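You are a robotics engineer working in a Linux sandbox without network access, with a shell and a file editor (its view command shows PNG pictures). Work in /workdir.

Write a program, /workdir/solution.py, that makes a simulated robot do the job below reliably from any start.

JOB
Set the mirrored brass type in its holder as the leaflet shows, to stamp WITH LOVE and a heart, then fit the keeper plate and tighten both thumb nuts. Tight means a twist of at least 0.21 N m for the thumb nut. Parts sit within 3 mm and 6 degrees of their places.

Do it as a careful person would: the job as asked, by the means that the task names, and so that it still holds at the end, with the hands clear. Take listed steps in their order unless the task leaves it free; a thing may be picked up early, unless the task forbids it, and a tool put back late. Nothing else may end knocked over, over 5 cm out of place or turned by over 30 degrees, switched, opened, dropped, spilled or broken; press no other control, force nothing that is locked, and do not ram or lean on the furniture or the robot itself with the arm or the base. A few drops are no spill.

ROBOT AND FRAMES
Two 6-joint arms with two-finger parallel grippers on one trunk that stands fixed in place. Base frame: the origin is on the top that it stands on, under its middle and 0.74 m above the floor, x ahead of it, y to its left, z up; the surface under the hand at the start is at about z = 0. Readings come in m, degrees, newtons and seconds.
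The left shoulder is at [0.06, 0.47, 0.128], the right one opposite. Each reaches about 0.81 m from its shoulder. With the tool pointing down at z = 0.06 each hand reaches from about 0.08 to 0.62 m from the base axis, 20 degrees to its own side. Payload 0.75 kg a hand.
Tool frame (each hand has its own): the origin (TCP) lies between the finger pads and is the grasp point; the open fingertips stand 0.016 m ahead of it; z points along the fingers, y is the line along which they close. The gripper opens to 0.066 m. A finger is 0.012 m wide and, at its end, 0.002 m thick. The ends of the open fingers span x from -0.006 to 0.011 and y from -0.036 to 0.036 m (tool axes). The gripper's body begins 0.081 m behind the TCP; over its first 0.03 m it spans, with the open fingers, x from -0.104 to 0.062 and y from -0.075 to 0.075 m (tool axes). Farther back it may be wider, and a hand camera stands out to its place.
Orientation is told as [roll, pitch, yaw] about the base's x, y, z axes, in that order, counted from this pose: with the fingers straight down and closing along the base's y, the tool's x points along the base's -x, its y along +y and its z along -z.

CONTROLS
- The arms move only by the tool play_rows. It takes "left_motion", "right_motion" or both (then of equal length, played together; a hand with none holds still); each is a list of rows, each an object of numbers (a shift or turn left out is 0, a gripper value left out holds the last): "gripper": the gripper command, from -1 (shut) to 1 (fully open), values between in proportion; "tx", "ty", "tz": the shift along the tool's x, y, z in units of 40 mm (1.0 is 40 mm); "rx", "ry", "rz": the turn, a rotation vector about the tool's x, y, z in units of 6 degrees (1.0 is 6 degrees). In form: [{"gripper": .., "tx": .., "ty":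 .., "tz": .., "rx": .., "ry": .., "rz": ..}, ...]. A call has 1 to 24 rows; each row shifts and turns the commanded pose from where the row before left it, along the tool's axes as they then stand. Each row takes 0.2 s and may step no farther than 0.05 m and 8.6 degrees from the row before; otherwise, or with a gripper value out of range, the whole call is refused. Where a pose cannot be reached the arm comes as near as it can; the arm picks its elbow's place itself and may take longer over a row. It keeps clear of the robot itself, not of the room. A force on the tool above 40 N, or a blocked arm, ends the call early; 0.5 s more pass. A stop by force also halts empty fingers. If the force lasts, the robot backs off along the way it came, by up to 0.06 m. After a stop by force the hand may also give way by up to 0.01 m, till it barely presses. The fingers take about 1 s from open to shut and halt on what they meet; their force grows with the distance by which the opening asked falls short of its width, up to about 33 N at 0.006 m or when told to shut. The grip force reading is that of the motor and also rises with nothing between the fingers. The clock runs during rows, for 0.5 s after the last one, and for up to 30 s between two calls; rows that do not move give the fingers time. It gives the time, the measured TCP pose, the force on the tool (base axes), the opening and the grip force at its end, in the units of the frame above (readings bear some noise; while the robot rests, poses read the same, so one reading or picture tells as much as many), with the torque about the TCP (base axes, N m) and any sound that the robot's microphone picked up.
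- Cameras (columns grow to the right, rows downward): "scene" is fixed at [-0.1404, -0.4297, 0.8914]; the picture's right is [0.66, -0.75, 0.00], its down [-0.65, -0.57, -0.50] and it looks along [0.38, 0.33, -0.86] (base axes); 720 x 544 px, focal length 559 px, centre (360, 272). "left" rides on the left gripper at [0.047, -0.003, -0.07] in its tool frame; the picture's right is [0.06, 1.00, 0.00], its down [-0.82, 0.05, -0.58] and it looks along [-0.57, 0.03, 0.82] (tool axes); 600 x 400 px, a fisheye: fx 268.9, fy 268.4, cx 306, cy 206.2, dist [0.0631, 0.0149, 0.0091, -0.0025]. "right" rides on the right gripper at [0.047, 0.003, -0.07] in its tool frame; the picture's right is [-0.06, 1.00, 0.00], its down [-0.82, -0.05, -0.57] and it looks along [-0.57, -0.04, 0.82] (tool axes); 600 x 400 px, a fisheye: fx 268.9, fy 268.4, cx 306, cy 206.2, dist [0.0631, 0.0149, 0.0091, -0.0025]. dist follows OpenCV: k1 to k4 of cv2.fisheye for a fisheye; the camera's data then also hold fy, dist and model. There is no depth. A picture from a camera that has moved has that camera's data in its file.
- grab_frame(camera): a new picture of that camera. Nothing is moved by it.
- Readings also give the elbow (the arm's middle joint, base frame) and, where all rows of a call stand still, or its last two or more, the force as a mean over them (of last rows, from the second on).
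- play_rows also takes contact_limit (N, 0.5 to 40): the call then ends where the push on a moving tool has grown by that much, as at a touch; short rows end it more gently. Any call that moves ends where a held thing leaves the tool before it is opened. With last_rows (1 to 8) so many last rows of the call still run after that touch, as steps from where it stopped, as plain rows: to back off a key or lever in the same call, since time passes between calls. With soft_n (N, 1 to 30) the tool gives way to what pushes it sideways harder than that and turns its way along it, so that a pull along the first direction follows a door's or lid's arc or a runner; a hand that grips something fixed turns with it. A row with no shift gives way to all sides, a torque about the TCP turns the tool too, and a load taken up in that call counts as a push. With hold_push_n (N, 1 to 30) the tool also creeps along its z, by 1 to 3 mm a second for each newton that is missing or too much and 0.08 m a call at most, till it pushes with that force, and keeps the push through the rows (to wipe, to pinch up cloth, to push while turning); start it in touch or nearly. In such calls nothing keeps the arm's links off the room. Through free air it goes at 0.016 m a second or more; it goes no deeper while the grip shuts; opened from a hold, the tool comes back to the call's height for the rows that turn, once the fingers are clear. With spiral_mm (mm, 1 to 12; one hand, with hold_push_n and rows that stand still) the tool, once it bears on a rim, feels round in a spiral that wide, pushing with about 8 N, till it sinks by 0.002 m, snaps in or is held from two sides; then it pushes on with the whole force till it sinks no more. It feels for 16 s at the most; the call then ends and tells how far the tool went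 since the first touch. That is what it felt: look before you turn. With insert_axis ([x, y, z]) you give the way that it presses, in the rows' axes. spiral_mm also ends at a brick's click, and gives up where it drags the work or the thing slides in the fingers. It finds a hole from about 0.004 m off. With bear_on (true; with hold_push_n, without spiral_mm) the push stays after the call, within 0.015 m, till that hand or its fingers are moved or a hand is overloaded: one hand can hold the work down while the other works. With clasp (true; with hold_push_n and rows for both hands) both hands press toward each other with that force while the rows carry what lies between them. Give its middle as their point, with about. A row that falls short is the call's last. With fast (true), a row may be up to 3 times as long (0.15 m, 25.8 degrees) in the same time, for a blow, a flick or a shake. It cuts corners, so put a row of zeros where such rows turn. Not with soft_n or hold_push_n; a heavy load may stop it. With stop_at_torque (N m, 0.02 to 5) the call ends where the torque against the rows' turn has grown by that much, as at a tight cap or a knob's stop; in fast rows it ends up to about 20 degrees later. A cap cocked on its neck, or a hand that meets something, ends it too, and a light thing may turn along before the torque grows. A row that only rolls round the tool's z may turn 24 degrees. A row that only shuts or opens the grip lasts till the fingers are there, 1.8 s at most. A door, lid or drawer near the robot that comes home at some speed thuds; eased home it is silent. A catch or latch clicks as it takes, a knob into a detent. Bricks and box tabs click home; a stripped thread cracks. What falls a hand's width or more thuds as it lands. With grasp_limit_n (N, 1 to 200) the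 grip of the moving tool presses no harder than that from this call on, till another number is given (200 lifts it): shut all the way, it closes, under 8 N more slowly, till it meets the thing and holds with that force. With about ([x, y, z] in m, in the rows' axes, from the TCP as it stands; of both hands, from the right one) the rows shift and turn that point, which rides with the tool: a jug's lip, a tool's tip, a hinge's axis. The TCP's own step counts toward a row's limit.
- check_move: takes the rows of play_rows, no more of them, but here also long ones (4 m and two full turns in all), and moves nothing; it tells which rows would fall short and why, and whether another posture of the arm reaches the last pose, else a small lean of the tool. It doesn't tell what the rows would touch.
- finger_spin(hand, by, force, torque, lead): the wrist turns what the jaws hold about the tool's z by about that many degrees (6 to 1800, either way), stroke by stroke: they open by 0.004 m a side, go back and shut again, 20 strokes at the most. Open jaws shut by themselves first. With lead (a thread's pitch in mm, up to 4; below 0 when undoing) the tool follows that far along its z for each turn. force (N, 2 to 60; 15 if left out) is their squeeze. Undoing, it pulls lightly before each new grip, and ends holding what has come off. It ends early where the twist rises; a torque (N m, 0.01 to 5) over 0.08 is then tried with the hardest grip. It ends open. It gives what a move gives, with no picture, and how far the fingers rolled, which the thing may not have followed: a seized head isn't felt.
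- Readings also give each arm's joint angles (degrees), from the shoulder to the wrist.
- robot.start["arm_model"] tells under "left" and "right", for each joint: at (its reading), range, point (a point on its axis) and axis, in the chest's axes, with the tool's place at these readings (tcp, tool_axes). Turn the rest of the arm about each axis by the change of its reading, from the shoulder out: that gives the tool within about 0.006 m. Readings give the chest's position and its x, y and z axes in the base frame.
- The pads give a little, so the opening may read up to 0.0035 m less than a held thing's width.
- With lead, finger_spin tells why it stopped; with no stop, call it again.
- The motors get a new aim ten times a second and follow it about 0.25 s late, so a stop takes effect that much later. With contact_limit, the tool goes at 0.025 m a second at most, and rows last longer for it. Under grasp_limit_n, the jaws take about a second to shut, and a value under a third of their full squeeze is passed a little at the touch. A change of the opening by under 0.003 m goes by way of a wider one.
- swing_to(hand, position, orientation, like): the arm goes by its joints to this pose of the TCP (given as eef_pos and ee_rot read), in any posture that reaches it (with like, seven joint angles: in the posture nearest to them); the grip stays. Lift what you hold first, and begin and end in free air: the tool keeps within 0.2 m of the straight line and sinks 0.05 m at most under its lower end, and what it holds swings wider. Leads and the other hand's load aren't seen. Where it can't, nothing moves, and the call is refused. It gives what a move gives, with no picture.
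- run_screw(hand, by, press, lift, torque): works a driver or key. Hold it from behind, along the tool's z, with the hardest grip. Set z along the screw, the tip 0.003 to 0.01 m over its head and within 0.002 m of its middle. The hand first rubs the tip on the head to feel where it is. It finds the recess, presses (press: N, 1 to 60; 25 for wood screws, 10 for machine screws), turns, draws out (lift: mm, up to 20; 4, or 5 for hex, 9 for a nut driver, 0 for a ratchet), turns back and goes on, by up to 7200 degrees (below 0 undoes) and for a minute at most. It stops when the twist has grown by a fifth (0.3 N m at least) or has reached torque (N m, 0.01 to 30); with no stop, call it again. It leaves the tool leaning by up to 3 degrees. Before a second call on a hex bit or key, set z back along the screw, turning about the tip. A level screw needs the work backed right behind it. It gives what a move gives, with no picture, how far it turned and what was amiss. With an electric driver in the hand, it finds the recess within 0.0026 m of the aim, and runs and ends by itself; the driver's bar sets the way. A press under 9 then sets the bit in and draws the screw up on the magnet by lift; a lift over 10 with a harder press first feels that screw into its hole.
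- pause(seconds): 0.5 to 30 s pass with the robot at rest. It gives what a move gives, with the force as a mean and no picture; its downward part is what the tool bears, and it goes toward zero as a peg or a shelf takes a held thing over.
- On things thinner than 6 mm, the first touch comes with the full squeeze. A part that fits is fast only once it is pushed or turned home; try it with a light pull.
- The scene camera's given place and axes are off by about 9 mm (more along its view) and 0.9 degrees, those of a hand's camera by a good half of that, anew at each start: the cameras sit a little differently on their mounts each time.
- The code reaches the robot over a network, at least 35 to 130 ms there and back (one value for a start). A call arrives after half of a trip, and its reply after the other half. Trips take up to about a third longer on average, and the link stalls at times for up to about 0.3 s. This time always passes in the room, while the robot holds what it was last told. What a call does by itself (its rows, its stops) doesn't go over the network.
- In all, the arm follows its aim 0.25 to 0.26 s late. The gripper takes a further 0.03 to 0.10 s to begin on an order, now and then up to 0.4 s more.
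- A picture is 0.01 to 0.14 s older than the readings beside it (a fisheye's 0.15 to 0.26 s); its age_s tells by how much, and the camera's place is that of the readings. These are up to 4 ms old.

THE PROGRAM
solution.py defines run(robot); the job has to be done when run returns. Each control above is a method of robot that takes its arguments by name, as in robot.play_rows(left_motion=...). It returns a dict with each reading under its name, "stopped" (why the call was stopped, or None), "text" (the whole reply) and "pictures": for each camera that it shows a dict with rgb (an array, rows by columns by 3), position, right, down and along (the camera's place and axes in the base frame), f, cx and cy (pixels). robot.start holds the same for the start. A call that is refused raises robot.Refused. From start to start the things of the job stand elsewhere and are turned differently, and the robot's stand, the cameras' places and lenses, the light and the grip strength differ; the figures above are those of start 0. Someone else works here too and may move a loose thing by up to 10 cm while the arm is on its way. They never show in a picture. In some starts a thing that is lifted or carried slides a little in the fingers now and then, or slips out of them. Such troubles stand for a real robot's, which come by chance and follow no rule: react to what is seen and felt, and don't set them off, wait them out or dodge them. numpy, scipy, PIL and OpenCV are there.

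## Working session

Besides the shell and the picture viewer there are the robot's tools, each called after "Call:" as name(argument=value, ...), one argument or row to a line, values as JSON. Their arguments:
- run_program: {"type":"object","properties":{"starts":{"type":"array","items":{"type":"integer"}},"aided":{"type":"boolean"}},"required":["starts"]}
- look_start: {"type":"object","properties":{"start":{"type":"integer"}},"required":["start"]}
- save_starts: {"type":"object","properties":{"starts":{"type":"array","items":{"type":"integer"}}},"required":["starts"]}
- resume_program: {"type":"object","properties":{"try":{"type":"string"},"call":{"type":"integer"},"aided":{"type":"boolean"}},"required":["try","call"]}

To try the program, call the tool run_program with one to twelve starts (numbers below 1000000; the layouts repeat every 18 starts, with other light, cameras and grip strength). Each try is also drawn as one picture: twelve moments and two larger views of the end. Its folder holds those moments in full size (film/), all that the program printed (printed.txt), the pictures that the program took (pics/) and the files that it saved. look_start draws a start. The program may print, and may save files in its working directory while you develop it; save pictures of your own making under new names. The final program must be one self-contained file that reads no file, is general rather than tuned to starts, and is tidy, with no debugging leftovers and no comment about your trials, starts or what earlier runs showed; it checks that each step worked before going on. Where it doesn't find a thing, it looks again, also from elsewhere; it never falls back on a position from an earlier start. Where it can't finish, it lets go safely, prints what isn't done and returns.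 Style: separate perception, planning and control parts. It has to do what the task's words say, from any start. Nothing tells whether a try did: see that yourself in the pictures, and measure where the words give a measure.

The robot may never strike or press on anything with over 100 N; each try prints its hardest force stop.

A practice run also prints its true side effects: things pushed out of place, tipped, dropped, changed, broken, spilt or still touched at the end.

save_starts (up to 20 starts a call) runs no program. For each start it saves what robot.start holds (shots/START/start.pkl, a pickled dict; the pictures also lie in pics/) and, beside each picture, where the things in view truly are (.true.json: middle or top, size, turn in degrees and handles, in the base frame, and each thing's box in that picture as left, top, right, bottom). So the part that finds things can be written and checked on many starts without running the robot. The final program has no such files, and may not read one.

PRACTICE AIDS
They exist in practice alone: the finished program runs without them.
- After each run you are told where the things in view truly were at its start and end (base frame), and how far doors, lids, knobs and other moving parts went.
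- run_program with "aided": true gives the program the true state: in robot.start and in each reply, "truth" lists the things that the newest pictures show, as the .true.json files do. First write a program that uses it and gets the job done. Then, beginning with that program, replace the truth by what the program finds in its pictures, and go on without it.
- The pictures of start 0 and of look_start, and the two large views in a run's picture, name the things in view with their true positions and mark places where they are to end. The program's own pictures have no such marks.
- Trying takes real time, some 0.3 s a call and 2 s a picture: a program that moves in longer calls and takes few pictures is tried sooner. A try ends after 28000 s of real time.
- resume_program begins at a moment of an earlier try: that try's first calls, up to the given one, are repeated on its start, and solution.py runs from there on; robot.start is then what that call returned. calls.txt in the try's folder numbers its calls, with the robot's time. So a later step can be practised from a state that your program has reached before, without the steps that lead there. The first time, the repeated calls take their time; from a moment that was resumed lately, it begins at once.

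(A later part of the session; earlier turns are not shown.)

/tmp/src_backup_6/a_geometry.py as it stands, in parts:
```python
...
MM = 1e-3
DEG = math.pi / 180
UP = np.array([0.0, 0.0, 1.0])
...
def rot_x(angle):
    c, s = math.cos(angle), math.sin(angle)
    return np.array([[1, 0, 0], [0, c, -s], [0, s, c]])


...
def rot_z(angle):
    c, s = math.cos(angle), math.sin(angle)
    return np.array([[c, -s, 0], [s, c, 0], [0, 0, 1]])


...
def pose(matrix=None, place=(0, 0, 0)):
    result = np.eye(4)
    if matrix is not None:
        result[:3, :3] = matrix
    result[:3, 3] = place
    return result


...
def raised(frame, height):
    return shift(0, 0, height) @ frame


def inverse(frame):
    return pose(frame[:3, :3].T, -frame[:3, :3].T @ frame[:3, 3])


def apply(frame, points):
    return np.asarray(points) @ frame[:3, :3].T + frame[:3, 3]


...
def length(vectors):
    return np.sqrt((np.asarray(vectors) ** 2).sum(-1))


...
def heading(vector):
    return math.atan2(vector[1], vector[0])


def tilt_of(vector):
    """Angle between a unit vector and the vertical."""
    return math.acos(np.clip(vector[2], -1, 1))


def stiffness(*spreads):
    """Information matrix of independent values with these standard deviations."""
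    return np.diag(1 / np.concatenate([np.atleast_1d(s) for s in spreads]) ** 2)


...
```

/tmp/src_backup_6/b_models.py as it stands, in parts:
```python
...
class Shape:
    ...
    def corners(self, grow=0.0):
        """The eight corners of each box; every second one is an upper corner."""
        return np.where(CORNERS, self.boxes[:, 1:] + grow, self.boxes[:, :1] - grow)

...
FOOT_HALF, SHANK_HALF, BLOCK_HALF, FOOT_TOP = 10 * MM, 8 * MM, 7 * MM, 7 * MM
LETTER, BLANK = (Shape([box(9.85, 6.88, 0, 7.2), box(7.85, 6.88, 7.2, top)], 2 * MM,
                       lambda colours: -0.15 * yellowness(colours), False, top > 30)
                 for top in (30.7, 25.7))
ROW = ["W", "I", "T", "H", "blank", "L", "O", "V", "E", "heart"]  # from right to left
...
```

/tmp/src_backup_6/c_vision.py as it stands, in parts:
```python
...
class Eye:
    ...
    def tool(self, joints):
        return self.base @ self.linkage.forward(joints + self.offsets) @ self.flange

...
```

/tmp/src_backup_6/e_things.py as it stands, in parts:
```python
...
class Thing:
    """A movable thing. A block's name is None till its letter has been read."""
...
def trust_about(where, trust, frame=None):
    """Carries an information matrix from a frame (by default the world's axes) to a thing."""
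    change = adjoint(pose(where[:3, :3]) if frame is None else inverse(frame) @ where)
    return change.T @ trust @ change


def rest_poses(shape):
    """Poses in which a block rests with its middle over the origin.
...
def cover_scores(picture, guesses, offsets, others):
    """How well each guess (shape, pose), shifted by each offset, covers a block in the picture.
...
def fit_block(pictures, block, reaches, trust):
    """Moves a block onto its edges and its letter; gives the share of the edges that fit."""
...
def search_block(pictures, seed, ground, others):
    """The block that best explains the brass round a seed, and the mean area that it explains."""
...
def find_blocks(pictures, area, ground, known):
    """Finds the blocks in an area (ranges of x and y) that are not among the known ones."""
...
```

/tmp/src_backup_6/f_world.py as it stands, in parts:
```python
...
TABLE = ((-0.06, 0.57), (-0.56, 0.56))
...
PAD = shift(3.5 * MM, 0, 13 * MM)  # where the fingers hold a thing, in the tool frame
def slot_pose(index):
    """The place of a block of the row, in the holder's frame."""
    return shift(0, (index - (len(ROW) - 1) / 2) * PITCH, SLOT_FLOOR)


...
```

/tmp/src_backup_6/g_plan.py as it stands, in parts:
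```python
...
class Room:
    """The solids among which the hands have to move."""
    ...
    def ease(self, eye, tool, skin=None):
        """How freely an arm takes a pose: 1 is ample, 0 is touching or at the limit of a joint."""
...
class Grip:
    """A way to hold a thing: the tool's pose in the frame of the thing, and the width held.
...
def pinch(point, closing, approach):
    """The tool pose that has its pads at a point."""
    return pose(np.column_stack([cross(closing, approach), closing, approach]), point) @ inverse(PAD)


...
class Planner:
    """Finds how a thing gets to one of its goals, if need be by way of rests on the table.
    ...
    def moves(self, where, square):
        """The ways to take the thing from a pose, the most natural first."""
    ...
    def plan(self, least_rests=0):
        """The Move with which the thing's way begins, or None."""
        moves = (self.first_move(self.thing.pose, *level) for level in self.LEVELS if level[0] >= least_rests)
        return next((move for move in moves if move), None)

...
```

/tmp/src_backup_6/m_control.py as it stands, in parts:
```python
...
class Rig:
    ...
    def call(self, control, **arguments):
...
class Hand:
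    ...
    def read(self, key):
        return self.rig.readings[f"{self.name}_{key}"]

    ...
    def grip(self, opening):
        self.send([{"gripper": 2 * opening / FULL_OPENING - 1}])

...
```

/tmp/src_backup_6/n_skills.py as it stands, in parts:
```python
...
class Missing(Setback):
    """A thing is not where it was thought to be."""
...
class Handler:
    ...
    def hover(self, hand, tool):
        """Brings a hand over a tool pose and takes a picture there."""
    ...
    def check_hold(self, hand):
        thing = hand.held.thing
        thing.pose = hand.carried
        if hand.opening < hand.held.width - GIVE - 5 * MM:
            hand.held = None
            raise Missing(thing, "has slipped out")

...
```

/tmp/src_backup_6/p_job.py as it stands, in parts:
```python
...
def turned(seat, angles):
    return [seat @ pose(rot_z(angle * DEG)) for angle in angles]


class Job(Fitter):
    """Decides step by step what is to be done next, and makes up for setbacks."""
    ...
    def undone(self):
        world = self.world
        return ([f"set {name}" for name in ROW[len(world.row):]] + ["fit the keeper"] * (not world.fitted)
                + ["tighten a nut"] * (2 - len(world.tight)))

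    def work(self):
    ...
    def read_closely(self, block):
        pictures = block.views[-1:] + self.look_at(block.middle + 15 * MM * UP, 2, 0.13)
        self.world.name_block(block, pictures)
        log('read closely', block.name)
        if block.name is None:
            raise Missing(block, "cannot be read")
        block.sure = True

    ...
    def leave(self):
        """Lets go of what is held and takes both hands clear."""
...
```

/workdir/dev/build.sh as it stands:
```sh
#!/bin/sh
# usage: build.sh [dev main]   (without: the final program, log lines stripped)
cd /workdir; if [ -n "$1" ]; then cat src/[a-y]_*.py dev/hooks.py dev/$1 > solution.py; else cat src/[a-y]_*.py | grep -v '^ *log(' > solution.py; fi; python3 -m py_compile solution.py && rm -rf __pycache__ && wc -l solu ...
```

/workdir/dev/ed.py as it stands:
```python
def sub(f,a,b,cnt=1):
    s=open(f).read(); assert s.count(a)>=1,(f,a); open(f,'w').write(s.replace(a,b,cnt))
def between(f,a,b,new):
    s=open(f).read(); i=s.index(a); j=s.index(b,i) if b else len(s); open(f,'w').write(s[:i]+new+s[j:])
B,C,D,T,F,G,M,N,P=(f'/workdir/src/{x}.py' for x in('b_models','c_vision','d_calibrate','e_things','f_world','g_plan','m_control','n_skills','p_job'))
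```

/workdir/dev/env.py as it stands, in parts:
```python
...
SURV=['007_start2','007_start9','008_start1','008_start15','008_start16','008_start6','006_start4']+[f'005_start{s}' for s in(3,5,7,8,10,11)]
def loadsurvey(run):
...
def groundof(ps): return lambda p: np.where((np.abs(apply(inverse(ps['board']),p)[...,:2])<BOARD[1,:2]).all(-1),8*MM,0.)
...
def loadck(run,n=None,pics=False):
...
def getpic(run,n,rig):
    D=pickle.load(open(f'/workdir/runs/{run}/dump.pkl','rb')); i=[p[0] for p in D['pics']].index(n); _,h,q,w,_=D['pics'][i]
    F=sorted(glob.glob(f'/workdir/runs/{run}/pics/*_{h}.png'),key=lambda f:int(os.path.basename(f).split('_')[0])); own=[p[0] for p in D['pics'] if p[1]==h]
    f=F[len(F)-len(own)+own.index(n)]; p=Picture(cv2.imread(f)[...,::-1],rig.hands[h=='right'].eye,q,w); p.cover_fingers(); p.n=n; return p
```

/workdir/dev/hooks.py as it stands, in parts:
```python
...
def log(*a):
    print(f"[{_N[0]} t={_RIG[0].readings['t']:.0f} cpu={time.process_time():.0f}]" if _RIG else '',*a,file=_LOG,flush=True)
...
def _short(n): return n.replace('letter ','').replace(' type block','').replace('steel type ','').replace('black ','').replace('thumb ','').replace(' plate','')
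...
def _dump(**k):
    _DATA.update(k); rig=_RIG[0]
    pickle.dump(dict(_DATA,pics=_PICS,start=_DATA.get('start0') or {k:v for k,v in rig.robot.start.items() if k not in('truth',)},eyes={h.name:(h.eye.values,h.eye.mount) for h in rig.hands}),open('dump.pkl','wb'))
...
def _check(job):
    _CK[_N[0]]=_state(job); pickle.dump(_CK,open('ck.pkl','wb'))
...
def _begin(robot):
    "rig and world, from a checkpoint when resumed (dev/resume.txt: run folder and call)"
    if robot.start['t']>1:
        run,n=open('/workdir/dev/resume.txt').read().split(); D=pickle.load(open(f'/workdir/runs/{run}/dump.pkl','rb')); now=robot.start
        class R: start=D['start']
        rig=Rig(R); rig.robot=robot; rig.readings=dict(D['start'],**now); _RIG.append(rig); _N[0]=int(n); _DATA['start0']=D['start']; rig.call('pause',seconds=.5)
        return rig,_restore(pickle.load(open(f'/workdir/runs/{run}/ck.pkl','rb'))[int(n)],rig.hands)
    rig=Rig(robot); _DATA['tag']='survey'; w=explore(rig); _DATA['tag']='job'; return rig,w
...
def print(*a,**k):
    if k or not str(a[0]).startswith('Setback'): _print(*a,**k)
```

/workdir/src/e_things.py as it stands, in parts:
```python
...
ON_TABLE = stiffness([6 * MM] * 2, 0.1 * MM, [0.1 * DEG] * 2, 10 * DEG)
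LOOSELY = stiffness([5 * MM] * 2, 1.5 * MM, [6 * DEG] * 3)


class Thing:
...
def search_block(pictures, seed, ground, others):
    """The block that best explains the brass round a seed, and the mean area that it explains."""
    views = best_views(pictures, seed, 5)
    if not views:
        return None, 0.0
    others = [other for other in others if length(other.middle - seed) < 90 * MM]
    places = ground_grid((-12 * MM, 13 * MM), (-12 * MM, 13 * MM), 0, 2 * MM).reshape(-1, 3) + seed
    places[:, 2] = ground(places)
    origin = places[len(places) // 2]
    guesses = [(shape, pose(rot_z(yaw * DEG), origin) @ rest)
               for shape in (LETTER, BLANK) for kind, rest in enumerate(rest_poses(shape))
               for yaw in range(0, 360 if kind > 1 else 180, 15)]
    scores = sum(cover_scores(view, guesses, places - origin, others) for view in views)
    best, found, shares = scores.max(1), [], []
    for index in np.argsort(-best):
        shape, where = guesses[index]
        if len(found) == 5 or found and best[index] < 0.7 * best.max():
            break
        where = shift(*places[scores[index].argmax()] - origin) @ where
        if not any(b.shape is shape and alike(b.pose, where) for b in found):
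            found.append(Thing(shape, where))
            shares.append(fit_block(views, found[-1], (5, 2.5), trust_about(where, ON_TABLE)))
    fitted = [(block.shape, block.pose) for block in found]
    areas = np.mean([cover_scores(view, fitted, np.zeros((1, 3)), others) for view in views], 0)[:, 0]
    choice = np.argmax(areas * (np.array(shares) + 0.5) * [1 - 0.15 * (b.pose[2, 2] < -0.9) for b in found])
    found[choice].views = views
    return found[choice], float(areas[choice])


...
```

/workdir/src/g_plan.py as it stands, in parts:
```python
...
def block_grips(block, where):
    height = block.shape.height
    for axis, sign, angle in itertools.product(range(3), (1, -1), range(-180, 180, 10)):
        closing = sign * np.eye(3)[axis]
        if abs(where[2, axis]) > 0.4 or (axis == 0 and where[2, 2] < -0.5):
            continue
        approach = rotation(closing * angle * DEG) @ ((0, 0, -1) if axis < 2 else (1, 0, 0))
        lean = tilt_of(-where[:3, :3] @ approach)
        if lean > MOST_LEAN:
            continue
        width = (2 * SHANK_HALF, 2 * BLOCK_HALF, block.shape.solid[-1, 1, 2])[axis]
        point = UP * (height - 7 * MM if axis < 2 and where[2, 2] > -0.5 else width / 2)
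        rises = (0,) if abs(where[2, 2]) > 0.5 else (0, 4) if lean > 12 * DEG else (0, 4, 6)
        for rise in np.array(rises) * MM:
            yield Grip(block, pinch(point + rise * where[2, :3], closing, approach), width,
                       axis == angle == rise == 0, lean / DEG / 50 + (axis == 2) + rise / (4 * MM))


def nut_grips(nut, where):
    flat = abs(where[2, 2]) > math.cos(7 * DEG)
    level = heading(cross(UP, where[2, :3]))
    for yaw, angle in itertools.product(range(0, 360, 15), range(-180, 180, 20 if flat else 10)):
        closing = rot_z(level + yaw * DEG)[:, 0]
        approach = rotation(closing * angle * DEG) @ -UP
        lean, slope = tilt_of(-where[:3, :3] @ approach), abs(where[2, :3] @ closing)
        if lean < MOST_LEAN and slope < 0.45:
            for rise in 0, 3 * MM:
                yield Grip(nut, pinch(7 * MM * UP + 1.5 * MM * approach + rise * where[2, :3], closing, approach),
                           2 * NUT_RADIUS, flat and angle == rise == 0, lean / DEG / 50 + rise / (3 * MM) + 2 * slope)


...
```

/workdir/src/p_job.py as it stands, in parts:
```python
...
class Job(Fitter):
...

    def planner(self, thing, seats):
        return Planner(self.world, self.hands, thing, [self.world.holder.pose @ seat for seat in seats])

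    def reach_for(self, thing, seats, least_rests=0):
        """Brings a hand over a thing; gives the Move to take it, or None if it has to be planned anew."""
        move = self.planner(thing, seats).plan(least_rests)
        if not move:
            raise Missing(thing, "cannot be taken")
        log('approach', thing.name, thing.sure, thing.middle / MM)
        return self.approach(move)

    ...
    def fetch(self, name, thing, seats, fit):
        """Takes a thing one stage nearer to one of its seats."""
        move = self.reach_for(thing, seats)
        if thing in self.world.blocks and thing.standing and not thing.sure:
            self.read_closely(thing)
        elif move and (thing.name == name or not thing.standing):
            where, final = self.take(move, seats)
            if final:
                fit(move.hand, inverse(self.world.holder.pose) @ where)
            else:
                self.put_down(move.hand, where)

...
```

```bash
cd /workdir; cat > /tmp/e1.py <<'EOF'
exec(open('/workdir/dev/ed.py').read())
sub(T,'''LOOSELY = stiffness([5 * MM] * 2, 1.5 * MM, [6 * DEG] * 3)
''','''LOOSELY = stiffness([5 * MM] * 2, 1.5 * MM, [6 * DEG] * 3)
PROPPED = stiffness([5 * MM] * 3, [15 * DEG] * 3)
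''')
between(T,'''    fitted = [(block.shape, block.pose) for block in found]
''','''    found[choice].views = views''','''    odds = [1 - 0.15 * (block.pose[2, 2] < -0.9) for block in found]
    if len(views) > 1 and max(shares) < 0.65:  # it may lie propped on an edge
        for level in [block for block in found if not block.standing]:
            found.append(Thing(level.shape, level.pose))
            shares.append(fit_block(views, found[-1], (6, 4, 2.5, 2), trust_about(level.pose, PROPPED)))
            odds.append(0.85 * (length(found[-1].pose[2, :3] - level.pose[2, :3]) > 7 * DEG))
    fitted = [(block.shape, block.pose) for block in found]
    areas = np.mean([cover_scores(view, fitted, np.zeros((1, 3)), others) for view in views], 0)[:, 0]
    choice = np.argmax(areas * (np.array(shares) + 0.5) * odds)
''')
between(G,'''        width = (2 * SHANK_HALF, 2 * BLOCK_HALF''','''def nut_grips''','''        width = (2 * SHANK_HALF, 2 * BLOCK_HALF, block.shape.solid[-1, 1, 2])[axis]
        spots = [(height - 7 * MM if axis < 2 and where[2, 2] > -0.5 else width / 2, width, int(axis == 2))]
        if lying and axis < 2 and lean < 25 * DEG:  # for a block whose head is hemmed in
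            spots += [(15 * MM, width, 2), (FOOT_TOP / 2, 2 * (FOOT_HALF, BLOCK_HALF)[axis], 2)]
        rises = (0,) if not lying else (0, 4) if lean > 12 * DEG else (0, 4, 6)
        for (along, width, cost), rise in itertools.product(spots, np.array(rises) * MM):
            yield Grip(block, pinch(along * UP + rise * where[2, :3], closing, approach), width,
                       axis == angle == rise == cost == 0, cost + lean / DEG / 50 + rise / (4 * MM))


''')
sub(G,'''    height = block.shape.height
    for axis''','''    height, lying = block.shape.height, abs(where[2, 2]) <= 0.5
    for axis''')
sub(P,'''        if not move:
            raise Missing(thing, "cannot be taken")
''','''        if not move and self.unread(thing):
            return self.read_closely(thing)
        if not move:
            raise Missing(thing, "cannot be taken")
''')
sub(P,'''        if thing in self.world.blocks and thing.standing and not thing.sure:
            self.read_closely(thing)''','''        if self.unread(thing):
            self.read_closely(thing)''')
sub(P,'''    def planner(self, thing, seats):''','''    def unread(self, thing):
        return thing in self.world.blocks and thing.standing and not thing.sure

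    def planner(self, thing, seats):''')
EOF
python /tmp/e1.py
cat > /tmp/t5.py <<'EOF'
exec(open('/workdir/dev/env.py').read())
run='035_start123'; rig,w=loadck(run,384); b=[b for b in w.blocks if not b.standing][0]
V=[getpic(run,n,rig) for n in (374,376,378,380)]
t0=time.time(); f,a=search_block(V,b.middle,w.ground,w.row); print(time.time()-t0,f.shape is LETTER,f.middle/MM,f.pose[2,:3],a)
b.pose,b.shape=f.pose,f.shape
seats=[w.holder.pose@s for s in turned(slot_pose(6),(0,180))]
pl=Planner(w,rig.hands,b,seats); M=pl.moves(b.pose,False); print(len(M),[(m.hand.name,round(m.ease,2),round(m.grip.width*1e3),round(tilt_of(-(b.pose@m.grip.tool)[:3,2])/DEG)) for m in sorted(M,key=lambda m:-m.ease)[:8]])
t0=time.time(); m=pl.plan(); print(time.time()-t0,m and (m.hand.name,m.ease,m.grip.width,(m.grip.tool@PAD)[:3,3]/MM))
print(apply(inverse(w.holder.pose),apply(b.pose,b.shape.corners()).reshape(-1,3))/MM)
EOF
python /tmp/t5.py
```

```text
0.33669328689575195 True [ 207.70 -207.75   11.62] [ 0.11  0.97 -0.20] 479.2891845703125
42 [('right', 1.0, 20, 7), ('right', 1.0, 20, 11), ('right', 1.0, 20, 7), ('right', 0.97, 20, 20), ('right', 0.95, 20, 7), ('right', 0.94, 20, 11), ('right', 0.85, 20, 7), ('right', 0.85, 20, 13)]
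0.5565643310546875 ('right', 0.85, 0.02, array([ 0.00,  0.00,  3.50]))
[[  45.76  -90.75    7.83]
 [  41.81  -96.59    6.35]
 [  42.76  -92.10   21.19]
 [  38.80  -97.93   19.71]
 [  61.66 -102.14   10.26]
 [  57.70 -107.97    8.78]
 [  58.65 -103.48   23.62]
 [  54.70 -109.32   22.14]
 [  43.42  -97.74    6.60]
 [  30.52 -116.78    1.78]
 [  40.42  -99.09   19.96]
 [  27.51 -118.13   15.14]
 [  56.09 -106.82    8.53]
 [  43.19 -125.86    3.71]
 [  53.08 -108.16   21.89]
 [  40.18 -127.20   17.08]]
```

```bash
cd /workdir; cat > /tmp/e2.py <<'EOF'
exec(open('/workdir/dev/ed.py').read())
between(T,'''        for level in [block for block in found if not block.standing]:''','''    fitted = [(block.shape''','''        for level, roll in itertools.product([block for block in found if not block.standing], (0, 15, -15)):
            found.append(Thing(level.shape, raised(level.pose, 2 * MM) @ pose(rot_z(roll * DEG))))
            shares.append(fit_block(views, found[-1], (6, 4, 2.5, 2), trust_about(found[-1].pose, PROPPED)))
            odds.append(0.85 * (length(found[-1].pose[2, :3] - level.pose[2, :3]) > 7 * DEG))
''')
EOF
python /tmp/e2.py; python /tmp/t5.py | head -3
cat > /tmp/t6.py <<'EOF'
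exec(open('/workdir/dev/env.py').read())
_sb=search_block
def search_block(pictures,seed,ground,others):
    t0=time.time(); b,a=_sb(pictures,seed,ground,others)
    if b and a>60:
        lev=min(length(np.abs(b.pose[2,:3])-np.abs(r[2,:3])) for r in rest_poses(b.shape))
        OUT.append(f"{'S' if b.standing else 'L'}{lev/DEG:.0f}/{time.time()-t0:.1f}")
    return b,a
for run in SURV:
    OUT=[]; eyes,P,ps,W,T=loadsurvey(run)
    bl=find_blocks(P,TABLE,groundof(ps),[])
    print(run,len(bl),*OUT,flush=True)
EOF
timeout 560 python /tmp/t6.py
```

```text
0.6294074058532715 True [ 208.51 -207.84   12.29] [ 0.39  0.89 -0.23] 538.04345703125
2 [('right', 0.04, 34, 21), ('right', 0.02, 34, 21)]
0.21053004264831543 None
007_start2 13 S0/0.2 S0/0.2 L0/0.2 S0/0.2 L0/0.2 S0/0.2 S0/0.2 L0/0.8 S0/0.2 S0/0.2 S0/0.2 S0/0.2 S0/0.2
007_start9 13 S0/0.2 S0/0.2 S0/0.2 L0/0.2 S0/0.2 L0/0.2 S0/0.2 S0/0.2 S0/0.2 S0/0.1 S0/0.2 S0/0.2 S0/0.2
  bar 0.88 0.74
  bar 0.71 0.83
008_start1 13 S0/0.2 S0/0.2 S0/0.2 S0/0.2 S0/0.2 S0/0.2 S0/0.2 S0/0.2 S0/0.2 S0/0.2 S0/0.2 S0/0.2 S0/0.2
008_start15 13 S0/0.3 L0/0.2 S0/0.2 L0/0.7 S0/0.3 L0/0.5 S0/0.2 S0/0.2 S0/0.2 S0/0.2 S0/0.2 S0/0.2 L0/0.8
008_start16 13 S0/0.2 S0/0.2 S0/0.2 L0/0.2 L0/0.2 L0/0.2 S0/0.2 S0/0.2 S0/0.2 S0/0.2 S0/0.2 S0/0.2 S0/0.2
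008_start6 13 S0/0.2 L0/0.2 S0/0.2 L0/0.2 L0/0.2 S0/0.5 S0/0.2 L0/0.2 L0/0.1 S0/0.2 S0/0.2 S0/0.2 S0/0.2
  bar 0.86 0.81
  bar 0.77 0.86
006_start4 13 S0/0.2 S0/0.3 L0/0.2 S0/0.2 S0/0.2 S0/0.2 S0/0.3 S0/0.2 S0/0.2 S0/0.2 S0/0.2 S0/0.2 S0/0.2
005_start3 13 S0/0.2 S0/0.2 S0/0.2 S0/0.3 S0/0.2 S0/0.2 L0/0.2 L0/0.2 S0/0.2 S0/0.2 S0/0.2 S0/0.2 S0/0.2
005_start5 13 S0/0.3 S0/0.2 S0/0.2 L0/0.2 S0/0.2 S0/0.1 S0/0.2 S0/0.2 S0/0.2 S0/0.2 S0/0.2 L0/0.2 S0/0.2
005_start7 13 S0/0.3 L0/0.3 S0/0.3 S0/0.3 S0/0.2 S0/0.3 S0/0.2 S0/0.2 S0/0.2 S0/0.2 S0/0.2 S0/0.2 S0/0.2
  bar 0.86 0.74
  bar 0.7 0.86
005_start8 13 S0/0.2 S0/0.2 S0/0.2 S0/0.2 S0/0.2 S0/0.2 S0/0.2 S0/0.1 S0/0.2 S0/0.2 S0/0.2 S0/0.2 S0/0.2
005_start10 13 L0/0.2 S0/0.2 S0/0.2 S0/0.2 L0/0.2 S0/0.2 S0/0.2 S0/0.2 S0/0.2 S0/0.2 S0/0.2 S0/0.2 S0/0.2
005_start11 13 L0/0.2 S0/0.2 S0/0.2 S0/0.2 S0/0.2 S0/0.2 S0/0.2 S0/0.2 S0/0.2 S0/0.2 S0/0.1 S0/0.2 S0/0.1
```

```bash
cd /workdir; cat > /tmp/e3.py <<'EOF'
exec(open('/workdir/dev/ed.py').read())
sub(T,'''    found[choice].views = views
    return found[choice], float(areas[choice])
''','''    block = found[choice]
    block.views, block.pose = views, block.pose if abs(block.pose[2, 2]) > 0.5 else unrolled(block.pose)
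    return block, float(areas[choice])
''')
sub(T,'''def search_block(''','''def unrolled(where):
    """The pose of a lying block with two of its sides upright, as the fingers will bring them."""
    return where @ pose(rot_z((heading(where[2]) + 45 * DEG) % (90 * DEG) - 45 * DEG))


def search_block(''')
EOF
python /tmp/e3.py; grep -n -A3 "^def heading" src/a_geometry.py; python /tmp/t5.py | head -3
cat > dev/m_j.py <<'EOF'
# stress test: blocks are dropped at awkward places
def _tr(rig,p=None):
    r=rig.robot.grab_frame(camera='scene'); _N[0]+=1
    tr=r.get('truth') or []; tr=tr['things'] if isinstance(tr,dict) else tr
    _DATA.setdefault('truth',{})[_N[0]]=tr; Hi=inverse(_W[0].holder.pose); out=[]
    for t in tr:
        q=apply(Hi,t['centre'])
        if 'block' in t['name'] and (p is None or p in t['name'].split()[:2] or p.upper() in t['name'].split()[:2]): out.append((q[1],f"{_short(t['name'])[:2]}{np.round(q*1e3).astype(int).tolist()}/{t['tilt']}".replace(', ',',')))
    return ' '.join(s for _,s in sorted(out))
_S=int(os.getcwd().split('start')[-1].split('_')[0]); _R=np.random.default_rng(_S); _W=[]
_TODO=dict(enumerate(_R.permutation([0,0,0,1,2,3]).tolist()))
_step=Job.step
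def _st(self):
    _check(self); _dump(); _step(self)
Job.step=_st
_sb=Job.set_block
def _s2(self,hand,seat):
    w=self.world; kind=_TODO.pop(len(w.row),None)
    if kind is None: return _sb(self,hand,seat)
    room=Room(w,[hand.held.thing])
    for _ in range(200):
        s=_R.choice([-1,1]); u=_R.uniform
        if kind==0: p=apply(w.holder.pose,(s*u(.030,.045),u(-.14,.14),0))
        elif kind==1: p=apply(w.board,(s*u(.11,.13),u(-.25,.25),0))
        elif kind==2: p=apply(w.keeper.pose,(s*u(0,.035),u(-.13,.13),0))
        else: p=[b for b in w.loose if b.name not in('S','N','A')][_R.integers(3)].middle+[s*u(.012,.025),u(-.02,.02),0]
        R=(w.holder.pose@seat)[:3,:3]@rot_z(u(-60,60)*DEG)@rot_x(u(-20,20)*DEG)
        t=pose(R,(*p[:2],.07))@hand.held.tool
        if room.ease(hand.eye,t)>.8: break
    else: return _sb(self,hand,seat)
    self.hover(hand,t); name=hand.held.thing.name
    hand.grip(.04); hand.rig.call('pause',seconds=1); hand.grip(0); log('DROPPED',kind,name,np.round(apply(inverse(w.holder.pose),p)[:2]*1e3),_tr(self.rig,name)); self.check_hold(hand)
Job.set_block=_s2
Job.undone=lambda self:ROW[len(self.world.row):6]
def run(robot):
    try:
        rig,world=_begin(robot); _W.append(world); job=Job(rig,world)
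        job.work(); job.leave(); log('END',job.undone(),_tr(rig)); print('END',job.undone()); _check(job)
    except Exception: log(traceback.format_exc()); print('EXC')
    _dump()
EOF
dev/build.sh m_j.py; df -h /workdir | tail -1
```

```text
107:def heading(vector):
108-    return math.atan2(vector[1], vector[0])
109-
110-
0.670412540435791 True [ 208.51 -207.84   12.29] [ 0.00  0.97 -0.23] 538.04345703125
36 [('right', 1.0, 20, 3), ('right', 1.0, 20, 7), ('right', 1.0, 20, 13), ('right', 1.0, 20, 17), ('right', 1.0, 20, 3), ('right', 1.0, 20, 7), ('right', 0.86, 20, 7), ('right', 0.85, 20, 3)]
0.5205001831054688 ('right', 0.85, 0.02, array([ 0.00,  0.00,  3.50]))
2919 solution.py
/dev/vda        252G  8.4G   73G  11% /
```

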